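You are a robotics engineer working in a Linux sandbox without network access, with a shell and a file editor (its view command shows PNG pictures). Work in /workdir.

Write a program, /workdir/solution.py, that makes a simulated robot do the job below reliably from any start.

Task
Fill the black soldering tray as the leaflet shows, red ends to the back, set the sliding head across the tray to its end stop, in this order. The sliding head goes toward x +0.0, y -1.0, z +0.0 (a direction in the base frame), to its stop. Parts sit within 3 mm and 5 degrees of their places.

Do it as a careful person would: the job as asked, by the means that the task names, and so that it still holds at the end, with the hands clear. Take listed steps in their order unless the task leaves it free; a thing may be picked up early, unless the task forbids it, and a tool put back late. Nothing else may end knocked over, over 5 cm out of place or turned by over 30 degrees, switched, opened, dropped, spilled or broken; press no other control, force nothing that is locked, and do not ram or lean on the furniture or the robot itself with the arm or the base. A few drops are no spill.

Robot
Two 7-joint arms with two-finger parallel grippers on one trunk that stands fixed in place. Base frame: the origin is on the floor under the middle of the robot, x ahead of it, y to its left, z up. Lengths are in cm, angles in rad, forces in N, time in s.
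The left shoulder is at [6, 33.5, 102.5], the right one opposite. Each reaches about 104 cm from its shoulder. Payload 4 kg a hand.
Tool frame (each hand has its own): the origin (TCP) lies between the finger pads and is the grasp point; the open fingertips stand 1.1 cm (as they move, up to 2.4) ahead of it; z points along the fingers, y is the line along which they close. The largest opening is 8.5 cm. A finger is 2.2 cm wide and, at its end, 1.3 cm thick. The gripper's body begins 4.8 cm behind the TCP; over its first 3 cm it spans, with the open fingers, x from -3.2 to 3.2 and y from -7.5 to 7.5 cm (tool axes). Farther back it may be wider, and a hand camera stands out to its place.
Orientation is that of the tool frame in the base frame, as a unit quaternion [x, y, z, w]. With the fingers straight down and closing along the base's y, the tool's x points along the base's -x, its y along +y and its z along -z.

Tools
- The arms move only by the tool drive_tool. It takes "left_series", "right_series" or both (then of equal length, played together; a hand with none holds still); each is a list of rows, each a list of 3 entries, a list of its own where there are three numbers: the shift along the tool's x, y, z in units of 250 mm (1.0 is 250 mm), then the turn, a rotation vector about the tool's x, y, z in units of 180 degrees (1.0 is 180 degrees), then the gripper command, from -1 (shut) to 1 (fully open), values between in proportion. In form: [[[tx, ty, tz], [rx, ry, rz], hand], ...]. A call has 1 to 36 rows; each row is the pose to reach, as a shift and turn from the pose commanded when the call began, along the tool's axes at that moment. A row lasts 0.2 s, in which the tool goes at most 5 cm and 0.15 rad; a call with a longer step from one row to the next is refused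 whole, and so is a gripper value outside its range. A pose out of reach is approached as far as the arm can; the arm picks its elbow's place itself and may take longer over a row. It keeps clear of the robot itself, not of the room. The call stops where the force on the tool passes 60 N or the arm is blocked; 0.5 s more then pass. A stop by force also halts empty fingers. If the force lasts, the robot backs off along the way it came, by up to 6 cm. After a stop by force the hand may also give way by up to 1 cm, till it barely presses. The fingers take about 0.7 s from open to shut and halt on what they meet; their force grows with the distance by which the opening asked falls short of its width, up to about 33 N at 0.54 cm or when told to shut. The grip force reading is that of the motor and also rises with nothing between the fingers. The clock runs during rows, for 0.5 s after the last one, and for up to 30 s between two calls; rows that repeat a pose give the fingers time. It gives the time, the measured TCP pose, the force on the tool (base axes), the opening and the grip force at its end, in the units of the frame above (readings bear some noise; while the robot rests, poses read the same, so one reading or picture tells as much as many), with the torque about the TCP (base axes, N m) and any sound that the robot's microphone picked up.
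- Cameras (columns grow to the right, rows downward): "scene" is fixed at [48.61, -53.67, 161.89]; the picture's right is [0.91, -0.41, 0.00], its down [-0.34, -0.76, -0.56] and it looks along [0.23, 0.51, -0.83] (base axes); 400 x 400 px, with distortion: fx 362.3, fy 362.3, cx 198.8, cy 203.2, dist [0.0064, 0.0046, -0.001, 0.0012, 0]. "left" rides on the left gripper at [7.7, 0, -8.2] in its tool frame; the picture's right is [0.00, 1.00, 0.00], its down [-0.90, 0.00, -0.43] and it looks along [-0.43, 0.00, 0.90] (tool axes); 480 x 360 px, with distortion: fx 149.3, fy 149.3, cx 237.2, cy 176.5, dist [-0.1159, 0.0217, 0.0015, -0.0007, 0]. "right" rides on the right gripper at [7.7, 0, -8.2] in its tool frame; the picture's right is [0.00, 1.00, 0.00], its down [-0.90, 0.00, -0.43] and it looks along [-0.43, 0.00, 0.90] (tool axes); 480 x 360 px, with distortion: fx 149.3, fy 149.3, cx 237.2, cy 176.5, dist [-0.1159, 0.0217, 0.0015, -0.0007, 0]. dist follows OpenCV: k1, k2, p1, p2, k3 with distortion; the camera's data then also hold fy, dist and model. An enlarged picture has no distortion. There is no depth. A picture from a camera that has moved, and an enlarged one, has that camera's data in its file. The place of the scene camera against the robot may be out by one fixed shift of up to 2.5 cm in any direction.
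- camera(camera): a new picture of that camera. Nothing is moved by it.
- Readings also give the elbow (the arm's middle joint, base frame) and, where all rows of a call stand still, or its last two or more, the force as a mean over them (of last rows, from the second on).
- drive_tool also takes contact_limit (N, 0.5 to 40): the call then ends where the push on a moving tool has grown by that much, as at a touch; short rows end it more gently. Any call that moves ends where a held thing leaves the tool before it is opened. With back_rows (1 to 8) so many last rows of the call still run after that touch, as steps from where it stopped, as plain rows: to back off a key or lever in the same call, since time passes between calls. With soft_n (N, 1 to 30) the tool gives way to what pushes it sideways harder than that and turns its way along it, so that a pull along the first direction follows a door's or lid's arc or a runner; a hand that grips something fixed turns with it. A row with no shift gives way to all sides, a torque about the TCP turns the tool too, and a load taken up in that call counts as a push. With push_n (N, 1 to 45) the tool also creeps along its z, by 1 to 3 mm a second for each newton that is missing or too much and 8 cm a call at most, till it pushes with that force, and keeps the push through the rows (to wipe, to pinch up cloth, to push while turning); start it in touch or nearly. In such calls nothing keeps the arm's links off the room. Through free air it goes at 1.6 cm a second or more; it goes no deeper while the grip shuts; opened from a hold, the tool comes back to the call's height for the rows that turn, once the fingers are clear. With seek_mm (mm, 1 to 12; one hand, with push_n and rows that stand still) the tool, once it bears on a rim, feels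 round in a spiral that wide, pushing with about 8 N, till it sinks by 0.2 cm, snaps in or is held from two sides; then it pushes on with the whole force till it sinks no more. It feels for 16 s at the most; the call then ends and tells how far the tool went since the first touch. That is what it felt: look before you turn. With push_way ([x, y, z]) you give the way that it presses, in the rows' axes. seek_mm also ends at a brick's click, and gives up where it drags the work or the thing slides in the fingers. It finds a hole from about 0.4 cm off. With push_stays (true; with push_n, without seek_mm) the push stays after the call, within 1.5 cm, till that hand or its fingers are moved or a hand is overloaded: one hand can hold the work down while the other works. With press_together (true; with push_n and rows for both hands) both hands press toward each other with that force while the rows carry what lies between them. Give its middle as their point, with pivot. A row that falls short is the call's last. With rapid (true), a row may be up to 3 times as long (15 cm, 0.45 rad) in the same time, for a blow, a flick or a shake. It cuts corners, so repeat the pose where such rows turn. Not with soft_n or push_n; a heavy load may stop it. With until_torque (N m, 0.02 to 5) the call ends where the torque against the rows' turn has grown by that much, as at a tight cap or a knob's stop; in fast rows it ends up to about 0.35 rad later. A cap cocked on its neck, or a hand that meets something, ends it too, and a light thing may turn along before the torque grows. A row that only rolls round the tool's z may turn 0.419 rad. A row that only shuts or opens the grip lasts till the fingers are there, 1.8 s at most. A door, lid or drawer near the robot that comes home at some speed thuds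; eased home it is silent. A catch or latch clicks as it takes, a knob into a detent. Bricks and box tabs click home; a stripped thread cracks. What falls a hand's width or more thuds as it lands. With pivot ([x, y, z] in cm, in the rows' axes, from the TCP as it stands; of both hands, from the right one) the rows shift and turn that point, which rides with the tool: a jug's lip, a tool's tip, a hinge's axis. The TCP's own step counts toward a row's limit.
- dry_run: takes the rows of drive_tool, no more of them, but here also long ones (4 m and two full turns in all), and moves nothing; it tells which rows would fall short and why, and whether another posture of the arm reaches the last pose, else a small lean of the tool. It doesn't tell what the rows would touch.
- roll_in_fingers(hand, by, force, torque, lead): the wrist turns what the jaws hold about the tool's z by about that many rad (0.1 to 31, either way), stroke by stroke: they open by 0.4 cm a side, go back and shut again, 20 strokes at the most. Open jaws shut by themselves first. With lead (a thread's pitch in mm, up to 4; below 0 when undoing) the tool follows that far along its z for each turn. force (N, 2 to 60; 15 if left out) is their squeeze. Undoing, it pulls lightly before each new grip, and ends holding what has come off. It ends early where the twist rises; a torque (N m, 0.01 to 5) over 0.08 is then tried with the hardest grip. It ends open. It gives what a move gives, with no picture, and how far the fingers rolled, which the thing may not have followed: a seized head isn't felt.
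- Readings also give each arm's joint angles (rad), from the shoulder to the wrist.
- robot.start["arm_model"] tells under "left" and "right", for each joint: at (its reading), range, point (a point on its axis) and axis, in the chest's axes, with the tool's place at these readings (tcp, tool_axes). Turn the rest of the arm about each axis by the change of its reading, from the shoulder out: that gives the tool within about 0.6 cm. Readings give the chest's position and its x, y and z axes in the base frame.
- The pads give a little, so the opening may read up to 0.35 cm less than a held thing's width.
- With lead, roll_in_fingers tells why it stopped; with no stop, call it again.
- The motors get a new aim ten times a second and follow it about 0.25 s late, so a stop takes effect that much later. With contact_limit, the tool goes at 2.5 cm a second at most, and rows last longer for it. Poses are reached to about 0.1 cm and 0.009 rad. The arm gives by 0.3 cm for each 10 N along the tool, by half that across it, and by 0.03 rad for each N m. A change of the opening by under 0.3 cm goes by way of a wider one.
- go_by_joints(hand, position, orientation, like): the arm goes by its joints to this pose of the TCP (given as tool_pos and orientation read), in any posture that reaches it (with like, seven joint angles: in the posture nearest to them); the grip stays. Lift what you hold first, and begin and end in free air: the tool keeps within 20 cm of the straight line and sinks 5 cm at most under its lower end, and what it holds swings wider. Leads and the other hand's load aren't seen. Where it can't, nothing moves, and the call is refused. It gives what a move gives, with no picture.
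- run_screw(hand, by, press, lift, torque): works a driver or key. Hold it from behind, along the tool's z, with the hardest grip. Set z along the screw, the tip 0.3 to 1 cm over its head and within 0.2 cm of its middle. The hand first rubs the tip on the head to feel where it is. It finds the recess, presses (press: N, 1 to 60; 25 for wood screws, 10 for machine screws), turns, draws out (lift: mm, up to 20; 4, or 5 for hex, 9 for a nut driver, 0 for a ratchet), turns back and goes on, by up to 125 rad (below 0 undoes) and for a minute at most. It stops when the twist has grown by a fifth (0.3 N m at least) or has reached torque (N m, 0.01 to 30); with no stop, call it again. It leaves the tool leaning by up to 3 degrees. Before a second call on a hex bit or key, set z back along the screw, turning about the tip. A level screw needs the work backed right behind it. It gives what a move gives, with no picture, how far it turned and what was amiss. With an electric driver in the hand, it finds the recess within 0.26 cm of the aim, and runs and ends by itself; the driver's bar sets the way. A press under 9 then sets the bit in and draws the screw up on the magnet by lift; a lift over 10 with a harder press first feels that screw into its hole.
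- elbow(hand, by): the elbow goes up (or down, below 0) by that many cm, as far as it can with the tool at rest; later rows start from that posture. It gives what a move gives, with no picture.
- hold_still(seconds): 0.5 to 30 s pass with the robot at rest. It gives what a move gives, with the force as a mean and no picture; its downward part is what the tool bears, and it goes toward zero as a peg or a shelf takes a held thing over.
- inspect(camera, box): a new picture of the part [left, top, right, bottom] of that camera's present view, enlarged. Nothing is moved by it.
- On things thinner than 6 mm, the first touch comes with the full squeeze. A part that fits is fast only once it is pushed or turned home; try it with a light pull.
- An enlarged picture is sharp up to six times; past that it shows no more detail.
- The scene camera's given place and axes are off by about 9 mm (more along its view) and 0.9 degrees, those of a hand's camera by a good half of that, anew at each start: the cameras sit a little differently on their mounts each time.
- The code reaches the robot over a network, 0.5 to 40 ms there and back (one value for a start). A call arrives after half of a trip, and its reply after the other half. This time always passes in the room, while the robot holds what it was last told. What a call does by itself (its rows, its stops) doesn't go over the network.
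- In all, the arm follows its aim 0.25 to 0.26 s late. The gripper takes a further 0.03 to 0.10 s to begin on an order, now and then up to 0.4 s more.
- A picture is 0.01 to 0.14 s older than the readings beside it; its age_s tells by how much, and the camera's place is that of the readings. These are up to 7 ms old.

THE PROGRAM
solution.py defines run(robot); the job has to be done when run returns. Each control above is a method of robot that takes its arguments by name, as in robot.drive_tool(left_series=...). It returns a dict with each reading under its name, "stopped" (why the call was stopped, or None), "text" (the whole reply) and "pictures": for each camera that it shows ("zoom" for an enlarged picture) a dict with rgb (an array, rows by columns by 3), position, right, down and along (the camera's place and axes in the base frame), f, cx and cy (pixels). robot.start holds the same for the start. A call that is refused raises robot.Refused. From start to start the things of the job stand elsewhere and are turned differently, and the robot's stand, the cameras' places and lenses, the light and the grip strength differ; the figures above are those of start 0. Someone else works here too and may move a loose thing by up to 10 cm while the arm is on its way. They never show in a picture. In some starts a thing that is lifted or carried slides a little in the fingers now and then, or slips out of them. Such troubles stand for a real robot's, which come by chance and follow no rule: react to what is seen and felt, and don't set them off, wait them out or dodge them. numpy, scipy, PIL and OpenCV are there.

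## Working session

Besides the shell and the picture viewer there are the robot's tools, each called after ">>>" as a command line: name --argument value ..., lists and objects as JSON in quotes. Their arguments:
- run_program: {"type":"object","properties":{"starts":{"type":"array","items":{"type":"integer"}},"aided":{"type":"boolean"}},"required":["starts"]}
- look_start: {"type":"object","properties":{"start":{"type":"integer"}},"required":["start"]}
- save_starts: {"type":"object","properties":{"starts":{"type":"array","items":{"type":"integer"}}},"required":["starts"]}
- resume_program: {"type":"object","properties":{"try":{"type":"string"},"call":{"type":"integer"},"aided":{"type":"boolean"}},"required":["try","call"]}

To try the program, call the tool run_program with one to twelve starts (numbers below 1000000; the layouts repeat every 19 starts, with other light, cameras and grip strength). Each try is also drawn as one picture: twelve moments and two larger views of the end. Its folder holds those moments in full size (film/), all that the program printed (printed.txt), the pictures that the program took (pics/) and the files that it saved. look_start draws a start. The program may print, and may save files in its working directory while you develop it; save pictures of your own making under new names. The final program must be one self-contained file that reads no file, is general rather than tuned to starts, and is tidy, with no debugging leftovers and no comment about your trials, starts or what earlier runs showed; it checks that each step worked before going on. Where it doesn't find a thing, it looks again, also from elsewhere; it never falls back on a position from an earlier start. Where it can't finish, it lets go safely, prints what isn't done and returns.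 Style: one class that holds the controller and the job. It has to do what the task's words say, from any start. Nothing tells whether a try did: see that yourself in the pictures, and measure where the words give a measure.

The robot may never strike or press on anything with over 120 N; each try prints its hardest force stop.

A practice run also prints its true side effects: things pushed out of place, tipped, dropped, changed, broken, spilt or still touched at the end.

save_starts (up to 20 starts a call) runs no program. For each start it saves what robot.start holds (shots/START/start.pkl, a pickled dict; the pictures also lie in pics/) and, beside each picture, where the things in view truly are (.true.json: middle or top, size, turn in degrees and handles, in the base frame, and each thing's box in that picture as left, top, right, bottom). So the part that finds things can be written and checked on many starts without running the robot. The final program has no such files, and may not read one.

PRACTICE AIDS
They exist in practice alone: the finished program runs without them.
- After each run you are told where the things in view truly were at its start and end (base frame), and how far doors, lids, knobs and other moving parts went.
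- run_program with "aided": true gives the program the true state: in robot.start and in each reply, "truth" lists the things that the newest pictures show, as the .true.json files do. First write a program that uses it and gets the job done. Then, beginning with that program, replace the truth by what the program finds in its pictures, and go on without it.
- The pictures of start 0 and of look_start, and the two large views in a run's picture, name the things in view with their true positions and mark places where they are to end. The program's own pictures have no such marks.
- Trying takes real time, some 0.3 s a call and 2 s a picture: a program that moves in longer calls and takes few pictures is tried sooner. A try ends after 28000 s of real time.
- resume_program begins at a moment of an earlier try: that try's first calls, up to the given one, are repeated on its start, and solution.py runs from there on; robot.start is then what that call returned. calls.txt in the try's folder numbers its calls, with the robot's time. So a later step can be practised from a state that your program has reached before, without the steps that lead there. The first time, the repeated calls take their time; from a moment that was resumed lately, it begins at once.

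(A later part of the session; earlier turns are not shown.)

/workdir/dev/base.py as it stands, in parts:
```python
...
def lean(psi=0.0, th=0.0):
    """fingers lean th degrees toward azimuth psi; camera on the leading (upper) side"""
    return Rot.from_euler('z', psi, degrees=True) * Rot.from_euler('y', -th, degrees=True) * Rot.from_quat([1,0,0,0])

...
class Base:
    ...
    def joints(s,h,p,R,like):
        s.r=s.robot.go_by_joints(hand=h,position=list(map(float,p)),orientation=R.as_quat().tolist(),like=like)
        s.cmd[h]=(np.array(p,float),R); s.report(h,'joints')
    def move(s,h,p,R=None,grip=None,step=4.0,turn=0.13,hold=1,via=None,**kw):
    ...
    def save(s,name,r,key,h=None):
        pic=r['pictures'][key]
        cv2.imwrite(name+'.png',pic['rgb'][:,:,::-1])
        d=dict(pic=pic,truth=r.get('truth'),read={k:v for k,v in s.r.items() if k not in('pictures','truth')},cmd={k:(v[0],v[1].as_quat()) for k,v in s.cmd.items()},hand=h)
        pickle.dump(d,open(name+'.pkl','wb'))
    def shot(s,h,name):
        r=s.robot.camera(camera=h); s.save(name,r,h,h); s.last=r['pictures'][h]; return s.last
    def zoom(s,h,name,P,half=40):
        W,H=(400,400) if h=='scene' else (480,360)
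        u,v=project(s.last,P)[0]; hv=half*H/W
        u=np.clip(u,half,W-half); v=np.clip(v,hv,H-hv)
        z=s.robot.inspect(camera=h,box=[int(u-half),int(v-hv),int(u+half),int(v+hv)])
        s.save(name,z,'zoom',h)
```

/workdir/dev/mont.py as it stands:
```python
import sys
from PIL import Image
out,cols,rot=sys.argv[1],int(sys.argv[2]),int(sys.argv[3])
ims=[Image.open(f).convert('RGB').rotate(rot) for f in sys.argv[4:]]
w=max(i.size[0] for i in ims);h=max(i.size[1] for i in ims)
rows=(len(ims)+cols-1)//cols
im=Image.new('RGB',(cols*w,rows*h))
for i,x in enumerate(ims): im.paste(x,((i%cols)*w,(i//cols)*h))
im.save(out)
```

```bash
cd /workdir; cat > solution.py <<'EOF'
import sys
exec(open('/workdir/dev/base.py').read())
def run(robot):
    b=Base(robot)
    like=[0.3,0.5,-0.1,1.4,0.0,1.1,-0.3]
    b.joints('left',[52,33,105],lean(0,10),like)
    b.joints('right',[52,-28,105],lean(0,10),like)
    # own fingers
    b.move('right',[66,-32,92],lean(0,25))
    for i,g in enumerate((1,0.2,-0.15,-0.6,-1)):
        b.move('right',[66,-32,92],grip=g,hold=4)
        b.shot('right',f'fing{i}'); z=robot.inspect(camera='right',box=[150,170,330,305]); b.save(f'fing{i}_z',z,'zoom','right')
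    b.move('right',[66,-32,92],grip=1)
    # bars
    for k,(p,R) in enumerate([([66,-33,90],lean(0,25)),([62,-33,80],lean(0,25)),([72,-42,80],lean(90,30))]):
        b.move('right',p,R); b.shot('right',f'b{k}')
        b.zoom('right',f'b{k}_all',[72,-33,75],half=130)
        b.zoom('right',f'b{k}_0',[59,-31,75],half=40); b.zoom('right',f'b{k}_1',[85,-32,75],half=40)
    # left: tray for calibration
    b.move('right',[52,-28,105],lean(0,10))
    for k,(p,R) in enumerate([([66,4,88],lean(0,22)),([70,2,88],lean(-90,22)),([62,2,88],lean(-170,5)),([66,3,88],lean(-45,40)),([66,0,86],lean(0,0))]):
        b.move('left',[p[0],p[1],100] if k==0 else p,R); b.move('left',p,R)
        b.shot('left',f't{k}'); b.zoom('left',f't{k}_all',[70.5,-2,76],half=130)
    b.move('left',[58,5,100],lean(0,15))
    for k,(p,R) in enumerate([([55,12,84],lean(0,25)),([55,26,80],lean(0,12)),([53,22,82],lean(-60,35))]):
        b.move('left',p,R); b.shot('left',f'p{k}'); b.zoom('left',f'p{k}_all',[57,20,75.5],half=130)
        b.zoom('left',f'p{k}_0',[57.5,22.3 if k else 15.6,75.5],half=50)
    b.move('left',[55,35,95],lean(0,25))
    for k,(p,R) in enumerate([([66,36,80],lean(0,25)),([63,36,80],lean(0,45)),([68,40,80],lean(-90,40)),([68,36,80],lean(-150,0))]):
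        b.move('left',p,R); b.shot('left',f'l{k}'); b.zoom('left',f'l{k}_all',[72,28,78],half=150)
        b.zoom('left',f'l{k}_0',[68.4,31.8,74.7],half=35)
    b.move('left',[66,38,100],lean(-90,20))
    for k,(p,R) in enumerate([([76,38,90],lean(-90,45)),([82,33,94],lean(-20,35)),([76,25,100],lean(0,25)),([60,22,94],lean(0,45))]):
        b.move('left',p,R); b.shot('left',f'm{k}'); b.zoom('left',f'm{k}_all',[77,21,84],half=130)
    # the left camera looks at the right gripper
    b.move('left',[55,22,105],lean(0,25))
    b.move('left',[55,14,108],lean(-90,70))
    b.move('right',[55,-14,104],lean(0,0),grip=-0.15,hold=4)
    b.shot('left','g0'); b.zoom('left','g0_all',[55,-14,112],half=110); b.zoom('left','g0_0',[55,-14,105],half=40)
    b.move('right',[55,-14,104],lean(90,0))
    b.shot('left','g1'); b.zoom('left','g1_all',[55,-14,112],half=110); b.zoom('left','g1_0',[55,-14,105],half=40)
    b.move('right',[55,-14,104],grip=-0.6,hold=4)
    b.shot('left','g2'); b.zoom('left','g2_0',[55,-14,105],half=40)
    b.move('right',[55,-14,104],grip=1,hold=4)
    b.shot('left','g3'); b.zoom('left','g3_0',[55,-14,105],half=40)
EOF
```

```text
(no output)
```

>>> run_program --starts '[1]' --aided true

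```text
start 1: the program ran to its end; ended at 106 s after 114 calls; force stops 0; side effects: none; picture: runs/006_start1/film.png
truly, at the start (base frame, cm): red-ended solar panel middle [57.5, 29.0, 75.5], turned 179.0 degrees; red-ended solar panel middle [57.5, 22.3, 75.5], turned -179.0 degrees; red-ended solar panel middle [57.4, 15.6, 75.5], turned 0.0 degrees; red-ended solar panel middle [57.3, 8.9, 75.5], turned 178.0 degrees; red-ended solar panel middle [57.3, 2.2, 75.5], turned -2.0 degrees; red-ended solar panel middle [57.2, -4.5, 75.5], turned 179.0 degrees; red-ended solar panel middle [57.1, -11.2, 75.5], turned 177.0 degrees; red-ended solar panel middle [57.0, -17.9, 75.5], turned -1.0 degrees; copper link middle [64.9, 31.8, 74.7], turned -13.0 degrees; copper link middle [68.4, 31.8, 74.7], turned -23.0 degrees; copper link middle [72.9, 33.5, 74.7], turned -14.0 degrees; copper link middle [88.3, 27.8, 74.7], turned -17.0 degrees; hold-down bar middle [72.2, -31.2, 74.6], turned -2.0 degrees; hold-down bar middle [70.7, -37.6, 74.6], turned -11.0 degrees; sliding head middle [76.1, 21.0, 85.6], slid to 0.0 (shut 0.0, open 41.0); long panel board middle [57.3, 5.6, 74.7], turned -91.0 degrees
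truly, at the end (base frame, cm): red-ended solar panel middle [57.5, 29.0, 75.5], turned 179.0 degrees; red-ended solar panel middle [57.5, 22.3, 75.5], turned -179.0 degrees; red-ended solar panel middle [57.4, 15.6, 75.5], turned 0.0 degrees; red-ended solar panel middle [57.3, 8.9, 75.5], turned 178.0 degrees; red-ended solar panel middle [57.3, 2.2, 75.5], turned -2.0 degrees; red-ended solar panel middle [57.2, -4.5, 75.5], turned 179.0 degrees; red-ended solar panel middle [57.1, -11.2, 75.5], turned 177.0 degrees; red-ended solar panel middle [57.0, -17.9, 75.5], turned -1.0 degrees; copper link middle [64.9, 31.8, 74.7], turned -13.0 degrees; copper link middle [68.4, 31.8, 74.7], turned -23.0 degrees; copper link middle [72.9, 33.5, 74.7], turned -14.0 degrees; copper link middle [88.3, 27.8, 74.7], turned -17.0 degrees; hold-down bar middle [72.2, -31.2, 74.6], turned -2.0 degrees; hold-down bar middle [70.7, -37.6, 74.6], turned -11.0 degrees; sliding head middle [76.1, 21.0, 85.6], slid to 0.0 (shut 0.0, open 41.0); long panel board middle [57.3, 5.6, 74.7], turned -91.0 degrees
truly, parts that move: sliding head slides from 0 (shut) to 410 (open) mm: 0 at the start, 0 to 0 on the way, 0 at the end
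d out of reach, approached as far as the arm can: row 4 (row 4: joint 4 at its end (1 is at the shoulder); short by 2.5 cm and 0.07 rad)
right_tool_pos: [52.13, -28.13, 105.17]
right_orientation: [0.996, 0.002, 0.087, 0.001]
right_ft_force: [-0.1, -0.1, 0.4]
right_ft_torque: [0.03, 0.06, -0.01]
right_gripper_width: 8.53
right_grasp_force: 0.1
right_joint angles: [-0.339, 0.314, -0.625, 1.546, 0.246, 1.176, -0.318]
right_elbow: [17.64, -37.54, 142.48]
left joints allow a turn about the tool's z of: [1.396, -4.712]
chest position: [-0.07, 0.04, 102.55]
chest axes: [[1.0, 0.0, 0.0], [0.0, 1.0, 0.0], [0.0, 0.0, 1.0]]
move left [82. 33. 94.] d [-0.16 -0.15  0.24] [-0.0044  0.0009 -0.0043] fk [-0.17 -0.16  0.28] [-0.0042  0.0013 -0.0045] None [-0.3, 0.5, 0.3] 8.52 [-0.489, 0.995, -0.939, 1.126, 0.759, 0.745, 0.003] t 85.7
move left [ 76.  25. 100.] d [-0.05 -0.11  0.13] [-0.0046 -0.0032 -0.0072] fk [-0.16 -0.14  0.27] [-0.0022 -0.0009 -0.0091] None [-0.3, 0.7, -0.3] 8.52 [-0.171, 0.782, -0.691, 1.084, 0.675, 1.028, -0.497] t 87.1
move left [60. 22. 94.] d [0.   0.09 0.35] [-0.0022  0.0014 -0.0052] fk [-0.04  0.11  0.33] [-0.0008  0.0029 -0.005 ] None [1.1, 0.2, -0.6] 8.52 [0.223, 0.382, -0.126, 2.131, 2.016, 0.297, -2.243] t 90.2
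move left [ 55.  22. 105.] d [-0.06 -0.18  0.14] [-0.005   0.0007 -0.0052] fk [-0.14 -0.09  0.17] [-0.0055  0.0006 -0.0065] None [-1.0, 0.0, -0.1] 8.52 [-0.241, 0.25, -0.668, 1.71, 0.407, 0.855, -0.585] t 93.3
move left [ 55.  14. 108.] d [-0.11  0.14  0.19] [-0.0064  0.0002 -0.0071] fk [-0.25  0.14  0.23] [-0.0055  0.001  -0.0083] None [0.0, 1.0, 0.5] 8.52 [-0.841, 1.323, -1.712, 1.539, 0.295, 0.965, 1.121] t 96.8
move right [ 55. -14. 104.] d [ 0.21 -0.27 -0.07] [0.    0.002 0.   ] fk [ 0.12 -0.24  0.09] [-0.0014  0.0015  0.0002] None [0.5, -0.2, -0.2] 3.68 [0.066, 0.6, -0.576, 1.138, 0.314, 1.489, -0.585] t 98.9
move right [ 55. -14. 104.] d [-0.09  0.01  0.13] [-0.0014 -0.0014 -0.0028] fk [-0.09  0.05  0.21] [-0.0018 -0.0024  0.0003] None [-0.1, 0.4, -0.5] 3.68 [-0.08, 0.696, -0.958, 1.136, 0.555, 1.559, 0.815] t 102.4
move right [ 55. -14. 104.] d [-0.1   0.02  0.16] [ 0.0014 -0.0014 -0.0028] fk [-0.13  0.1   0.21] [-0.0003 -0.0011  0.0002] None [-0.7, 0.9, 0.0] 1.69 [-0.08, 0.696, -0.958, 1.136, 0.553, 1.559, 0.815] t 104.2
move right [ 55. -14. 104.] d [-0.1   0.02  0.16] [ 0.0014 -0.0014 -0.0028] fk [-0.09  0.05  0.21] [-0.0018 -0.0024  0.0003] None [0.0, 0.0, 0.7] 8.52 [-0.08, 0.696, -0.958, 1.136, 0.555, 1.559, 0.815] t 106.4
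```

```bash
cd /workdir/runs/006_start1; grep -E "^(move|joints)|reach" printed.txt | cut -c1-250; python3 /workdir/dev/mont.py /tmp/a.png 4 0 g0_all.png g0_0.png g1_all.png g1_0.png g2_0.png g3_0.png g0.png g1.png fing[0-3]_z.png
```

```text
joints left [ 52.  33. 105.] d [ 0.03 -0.08 -0.04] [0.004  0.0003 0.0003] fk [-0.05 -0.03  0.02] [ 0.0035  0.0001 -0.0021] None [0.3, 0.5, 0.1] 8.52 [0.028, 0.244, 0.035, 1.58, -0.007, 1.143, 0.01] t 7.2
joints right [ 52. -28. 105.] d [-0.06  0.05 -0.01] [0.0035 0.0023 0.0063] fk [-0.08  0.09  0.05] [0.0029 0.005  0.005 ] None [-0.2, 0.5, -0.8] 8.52 [0.101, 0.255, -0.021, 1.564, 0.024, 1.154, -0.124] t 15.4
move right [ 66. -32.  92.] d [ 0.32 -0.01 -0.06] [-0.003  -0.0012 -0.0048] fk [ 0.15 -0.02  0.05] [-0.0033 -0.0013 -0.0036] None [0.6, 0.0, -0.4] 8.52 [0.0, 0.543, -0.03, 1.658, 0.061, 0.504, -0.072] t 17.3
move right [ 66. -32.  92.] d [ 0.23 -0.16 -0.06] [-0.003  -0.0012 -0.0048] fk [ 0.21 -0.02  0.  ] [-0.0033 -0.0013 -0.0036] None [0.2, 0.2, -0.2] 8.52 [0.0, 0.545, -0.03, 1.656, 0.061, 0.504, -0.072] t 18.8
move right [ 66. -32.  92.] d [ 0.23 -0.16 -0.06] [-0.003  -0.0012 -0.0048] fk [ 0.21 -0.14  0.  ] [-0.0033 -0.0013 -0.0056] None [0.4, -0.5, 1.2] 5.1 [-0.002, 0.545, -0.03, 1.656, 0.061, 0.504, -0.072] t 20.8
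move right [ 66. -32.  92.] d [ 0.23 -0.16 -0.06] [-0.003  -0.0012 -0.0048] fk [ 0.21 -0.02  0.  ] [-0.0033 -0.0013 -0.0036] None [0.0, 0.1, -0.3] 3.63 [0.0, 0.545, -0.03, 1.656, 0.061, 0.504, -0.072] t 22.6
move right [ 66. -32.  92.] d [ 0.23 -0.16 -0.06] [-0.003  -0.0012 -0.0048] fk [ 0.21 -0.14  0.  ] [-0.0033 -0.0013 -0.0056] None [-0.4, -0.1, -1.0] 1.69 [-0.002, 0.545, -0.03, 1.656, 0.061, 0.504, -0.072] t 24.4
move right [ 66. -32.  92.] d [ 0.23 -0.17 -0.06] [-0.0028 -0.0012  0.0035] fk [ 0.21 -0.13  0.01] [-0.0027 -0.0013  0.0022] None [-0.1, -0.8, -0.2] 0.0 [-0.009, 0.545, -0.037, 1.656, 0.059, 0.504, -0.061] t 26.2
move right [ 66. -32.  92.] d [ 0.23 -0.18 -0.05] [-0.0028 -0.0012  0.0035] fk [ 0.21 -0.13  0.01] [-0.0027 -0.0013  0.0022] None [0.0, 1.2, 1.0] 8.53 [-0.009, 0.545, -0.037, 1.656, 0.059, 0.504, -0.061] t 27.8
move right [ 66. -33.  90.] d [ 0.   -0.01 -0.05] [-0.0028 -0.0012  0.0035] fk [-0.    0.01 -0.02] [-0.0036 -0.0012  0.0055] None [0.0, -1.1, -0.4] 8.53 [-0.033, 0.571, -0.045, 1.689, 0.058, 0.445, -0.04] t 28.7
move right [ 62. -33.  80.] d [-0.03  0.08  0.16] [-0.0028 -0.0012  0.0035] fk [-0.18  0.03  0.11] [-0.0038  0.0005  0.0036] None [0.1, 0.1, -0.1] 8.53 [-0.009, 0.686, -0.01, 1.915, 0.068, 0.105, -0.059] t 30.2
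move right [ 72. -42.  80.] d [-0.13  0.17 -0.08] [-0.  0.  0.] fk [-0.29  0.09 -0.04] [0.0007 0.0008 0.0016] None [-0.1, 1.2, 0.9] 8.53 [-0.553, 1.388, -0.983, 0.574, 0.449, 1.487, 1.712] t 33.6
move right [ 52. -28. 105.] d [ 0.13 -0.09  0.18] [-0.0043 -0.0017  0.0036] fk [0.1  0.03 0.22] [-0.0039 -0.0025  0.0047] None [-0.4, -0.2, 0.6] 8.53 [-0.339, 0.314, -0.627, 1.546, 0.248, 1.175, -0.321] t 37.1
move left [ 66.   4. 100.] d [ 0.09 -0.01 -0.08] [0.     0.0037 0.    ] fk [-0.06  0.03 -0.01] [ 0.0004  0.0014 -0.0014] None [0.0, -0.7, 0.1] 8.52 [0.536, 0.661, -0.002, 1.136, 0.227, 1.023, -0.623] t 39.7
move left [66.  4. 88.] d [-0.13 -0.14 -0.08] [-0.0016  0.0037 -0.0023] fk [-0.22 -0.04  0.08] [-0.0011  0.0002 -0.0021] None [0.0, -0.5, 0.5] 8.52 [0.557, 0.768, 0.033, 1.337, 0.257, 0.719, -0.702] t 41.0
move left [70.  2. 88.] d [-0.03  0.01 -0.12] [ 0.0028 -0.002   0.0047] fk [-0.12  0.14 -0.11] [0.0022 0.0001 0.0035] None [-0.7, -0.4, 0.0] 8.52 [0.082, 1.129, -0.726, 0.752, 0.311, 1.229, 1.093] t 44.4
move left [70.  2. 88.] d [-0.04  0.11 -0.12] [ 0.0028 -0.002   0.0047] fk [-0.09  0.14  0.02] [ 0.002  -0.0011  0.0053] None [0.2, 0.5, -0.6] 8.52 [0.082, 1.127, -0.726, 0.752, 0.311, 1.229, 1.091] t 45.3
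move left [62.  2. 88.] d [-0.11  0.14 -0.04] [-0.0023 -0.0031 -0.004 ] fk [-0.05  0.15 -0.06] [-0.0024 -0.0008 -0.0038] None [0.5, 0.1, -0.4] 8.52 [0.241, 1.107, -0.805, 0.768, 0.634, 1.511, 2.208] t 48.3
move left [62.  2. 88.] d [-0.1   0.15 -0.05] [-0.0022 -0.0031 -0.002 ] fk [-0.05  0.15 -0.06] [-0.0022 -0.0008 -0.0018] None [-0.4, -0.2, -0.2] 8.52 [0.241, 1.107, -0.805, 0.768, 0.634, 1.511, 2.206] t 49.2
move left [66.  3. 88.] d [-0.1   0.14  0.01] [-0.0004  0.002  -0.0035] fk [-0.13  0.07  0.08] [ 0.0001  0.0012 -0.0005] None [0.0, 0.9, 0.3] 8.52 [0.042, 0.759, -0.463, 1.677, -0.007, 0.127, 0.506] t 53.6
move left [66.  3. 88.] d [-0.09  0.14  0.02] [ 0.0007  0.0016 -0.0011] fk [-0.15  0.07  0.17] [ 0.0007  0.001  -0.0011] None [0.7, 0.1, -0.5] 8.52 [0.042, 0.757, -0.463, 1.677, -0.007, 0.129, 0.506] t 54.5
move left [66.  0. 86.] d [ 0.07 -0.08  0.08] [-0.002 -0.004  0.002] fk [ 0.03 -0.02  0.14] [-0.0024 -0.0049  0.0024] None [0.4, 0.3, 0.2] 8.52 [0.546, 1.091, 0.164, 0.637, -0.147, 1.415, -0.45] t 56.9
move left [66.  0. 86.] d [ 0.06 -0.06  0.07] [-0.002 -0.004  0.002] fk [-0.    0.01  0.08] [-0.0019 -0.0041  0.0017] None [0.2, -0.2, 0.0] 8.52 [0.546, 1.091, 0.164, 0.639, -0.147, 1.414, -0.449] t 57.8
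move left [ 58.   5. 100.] d [-0.16  0.04  0.04] [0.     0.0009 0.    ] fk [-0.23  0.09  0.14] [-0.0026  0.0002 -0.0027] None [-0.1, 0.0, -0.3] 8.52 [0.702, 0.543, 0.237, 1.312, 0.003, 1.068, -0.511] t 59.6
move left [55. 12. 84.] d [-0.1   0.05 -0.14] [ 0.0043 -0.0012 -0.0011] fk [-0.3   0.21 -0.07] [0.0037 0.0003 0.0013] None [-0.6, 0.5, -0.7] 8.52 [0.766, 0.597, 0.339, 1.95, 0.11, 0.241, -0.621] t 61.4
move left [55. 26. 80.] d [-0.03 -0.04  0.02] [-0.0042 -0.003   0.0016] fk [-0.09 -0.02  0.09] [-0.0039 -0.0031 -0.0001] None [0.1, -0.7, 0.4] 8.52 [0.157, 0.642, -0.003, 1.897, 0.082, 0.393, -0.232] t 63.0
move left [53. 22. 82.] d [ 0.05  0.15 -0.08] [-0.0004  0.0005 -0.0032] fk [-0.13  0.24  0.06] [ 0.0006 -0.0001 -0.0032] None [0.4, 0.4, 0.7] 8.52 [-0.717, 0.887, -0.904, 2.046, 0.501, 0.201, 0.702] t 65.6
move left [55. 35. 95.] d [-0.04 -0.03 -0.17] [ 0.0024 -0.0012 -0.0015] fk [-0.13  0.07 -0.04] [ 0.0015 -0.0006 -0.0025] None [-0.7, 0.4, -0.5] 8.52 [-0.335, 0.304, -0.346, 1.97, 0.208, 0.454, -0.138] t 68.3
move left [66. 36. 80.] d [ 0.11 -0.25 -0.09] [ 0.0028 -0.0012 -0.0035] fk [-0.   -0.23  0.01] [ 0.002   0.0008 -0.0037] None [0.9, -0.4, -0.7] 8.52 [-0.152, 0.754, -0.14, 1.761, 0.328, 0.206, -0.232] t 70.0
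move left [63. 36. 80.] d [ 0.09 -0.2   0.01] [-0.0018  0.0032 -0.0008] fk [-0.03 -0.16  0.12] [-0.0022  0.0032 -0.0023] None [0.1, 0.3, -0.2] 8.52 [-0.031, 0.764, 0.075, 2.18, 0.18, -0.592, -0.126] t 71.6
move left [68. 40. 80.] d [-0.11  0.    0.02] [ 0.001  -0.0001 -0.0045] fk [-0.03  0.02  0.09] [ 0.0009 -0.0012 -0.0018] None [-0.7, 0.2, 0.0] 8.52 [-0.726, 1.522, -1.429, 0.789, 0.737, 1.485, 1.573] t 75.3
move left [68. 36. 80.] d [ 0.02  0.1  -0.04] [ 0.0024 -0.0014 -0.0016] fk [0.01 0.05 0.09] [ 0.0021 -0.0002 -0.0014] None [0.1, 0.1, 0.6] 8.52 [-0.473, 1.292, -1.255, 1.084, 1.176, 1.436, 2.08] t 78.1
move left [ 66.  38. 100.] d [ 0.11  0.03 -0.05] [ 0.0037 -0.0011  0.0016] fk [0.02 0.06 0.08] [ 0.0027 -0.0019  0.0018] None [0.4, -0.2, -0.5] 8.52 [-0.602, 1.093, -1.374, 0.799, 0.752, 1.688, 1.318] t 80.7
move left [76. 38. 90.] d [-1.83 -0.04  1.63] [ 0.0761 -0.0033  0.0105] fk [-1.93  0.04  1.76] [ 0.0774 -0.0032  0.0098] None [0.6, 0.0, 0.0] 8.52 [-0.365, 1.41, -1.389, 0.054, 0.67, 1.878, 1.705] t 82.7
left hand out of reach, approached as far as the arm can: row 4 (row 4: joint 4 at its end (1 is at the shoulder); short by 2.5 cm and 0.07 rad)
move left [82. 33. 94.] d [-0.16 -0.15  0.24] [-0.0044  0.0009 -0.0043] fk [-0.17 -0.16  0.28] [-0.0042  0.0013 -0.0045] None [-0.3, 0.5, 0.3] 8.52 [-0.489, 0.995, -0.939, 1.126, 0.759, 0.745, 0.003] t 85.7
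move left [ 76.  25. 100.] d [-0.05 -0.11  0.13] [-0.0046 -0.0032 -0.0072] fk [-0.16 -0.14  0.27] [-0.0022 -0.0009 -0.0091] None [-0.3, 0.7, -0.3] 8.52 [-0.171, 0.782, -0.691, 1.084, 0.675, 1.028, -0.497] t 87.1
move left [60. 22. 94.] d [0.   0.09 0.35] [-0.0022  0.0014 -0.0052] fk [-0.04  0.11  0.33] [-0.0008  0.0029 -0.005 ] None [1.1, 0.2, -0.6] 8.52 [0.223, 0.382, -0.126, 2.131, 2.016, 0.297, -2.243] t 90.2
move left [ 55.  22. 105.] d [-0.06 -0.18  0.14] [-0.005   0.0007 -0.0052] fk [-0.14 -0.09  0.17] [-0.0055  0.0006 -0.0065] None [-1.0, 0.0, -0.1] 8.52 [-0.241, 0.25, -0.668, 1.71, 0.407, 0.855, -0.585] t 93.3
move left [ 55.  14. 108.] d [-0.11  0.14  0.19] [-0.0064  0.0002 -0.0071] fk [-0.25  0.14  0.23] [-0.0055  0.001  -0.0083] None [0.0, 1.0, 0.5] 8.52 [-0.841, 1.323, -1.712, 1.539, 0.295, 0.965, 1.121] t 96.8
move right [ 55. -14. 104.] d [ 0.21 -0.27 -0.07] [0.    0.002 0.   ] fk [ 0.12 -0.24  0.09] [-0.0014  0.0015  0.0002] None [0.5, -0.2, -0.2] 3.68 [0.066, 0.6, -0.576, 1.138, 0.314, 1.489, -0.585] t 98.9
move right [ 55. -14. 104.] d [-0.09  0.01  0.13] [-0.0014 -0.0014 -0.0028] fk [-0.09  0.05  0.21] [-0.0018 -0.0024  0.0003] None [-0.1, 0.4, -0.5] 3.68 [-0.08, 0.696, -0.958, 1.136, 0.555, 1.559, 0.815] t 102.4
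move right [ 55. -14. 104.] d [-0.1   0.02  0.16] [ 0.0014 -0.0014 -0.0028] fk [-0.13  0.1   0.21] [-0.0003 -0.0011  0.0002] None [-0.7, 0.9, 0.0] 1.69 [-0.08, 0.696, -0.958, 1.136, 0.553, 1.559, 0.815] t 104.2
move right [ 55. -14. 104.] d [-0.1   0.02  0.16] [ 0.0014 -0.0014 -0.0028] fk [-0.09  0.05  0.21] [-0.0018 -0.0024  0.0003] None [0.0, 0.0, 0.7] 8.52 [-0.08, 0.696, -0.958, 1.136, 0.555, 1.559, 0.815] t 106.4
```

View /tmp/a.png

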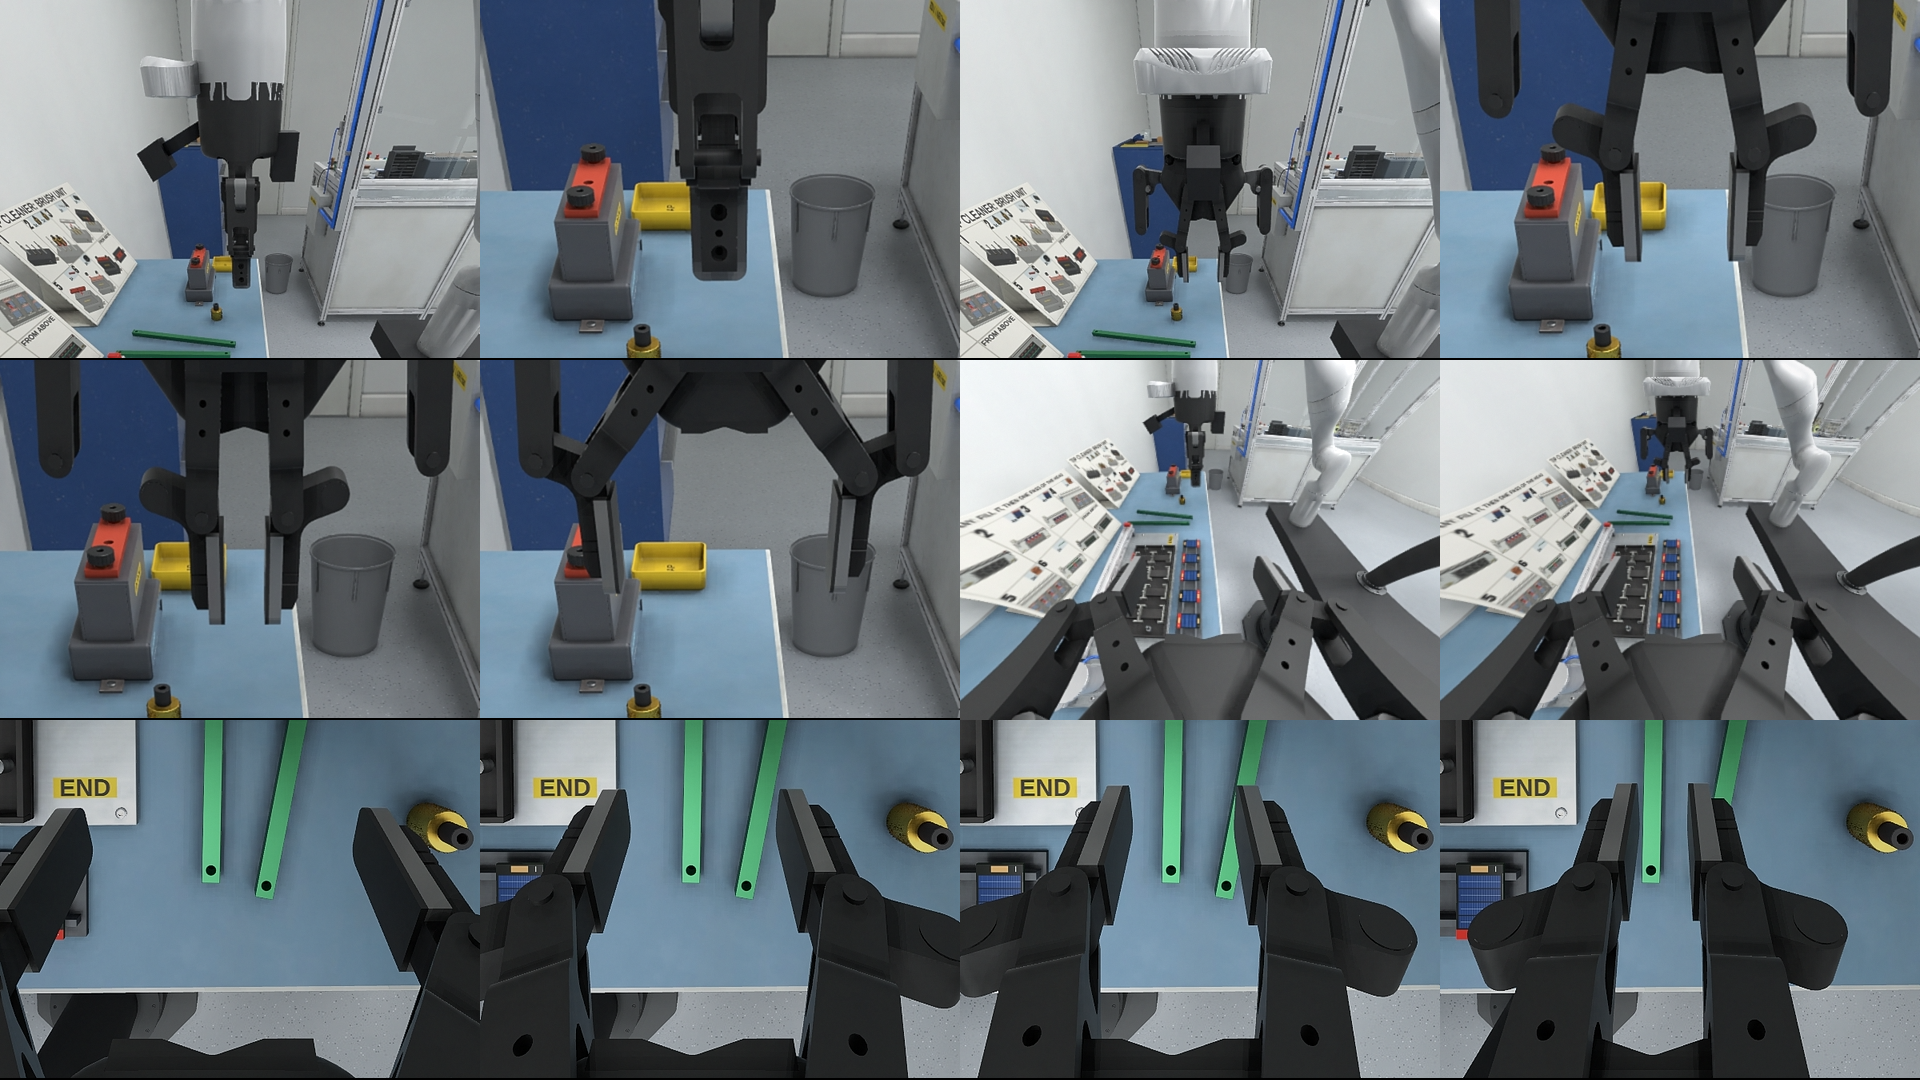

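```bash
cd /workdir/runs/006_start1; python3 /workdir/dev/mont.py /tmp/a.png 4 0 l?_0.png l?_all.png m?_all.png;  python3 /workdir/dev/mont.py /tmp/b.png 4 0 b?_all.png t0_all.png b?_0.png t2_all.png p?_all.png b2_1.png p?_0.png b0_1.png
```

```text
(no output)
```

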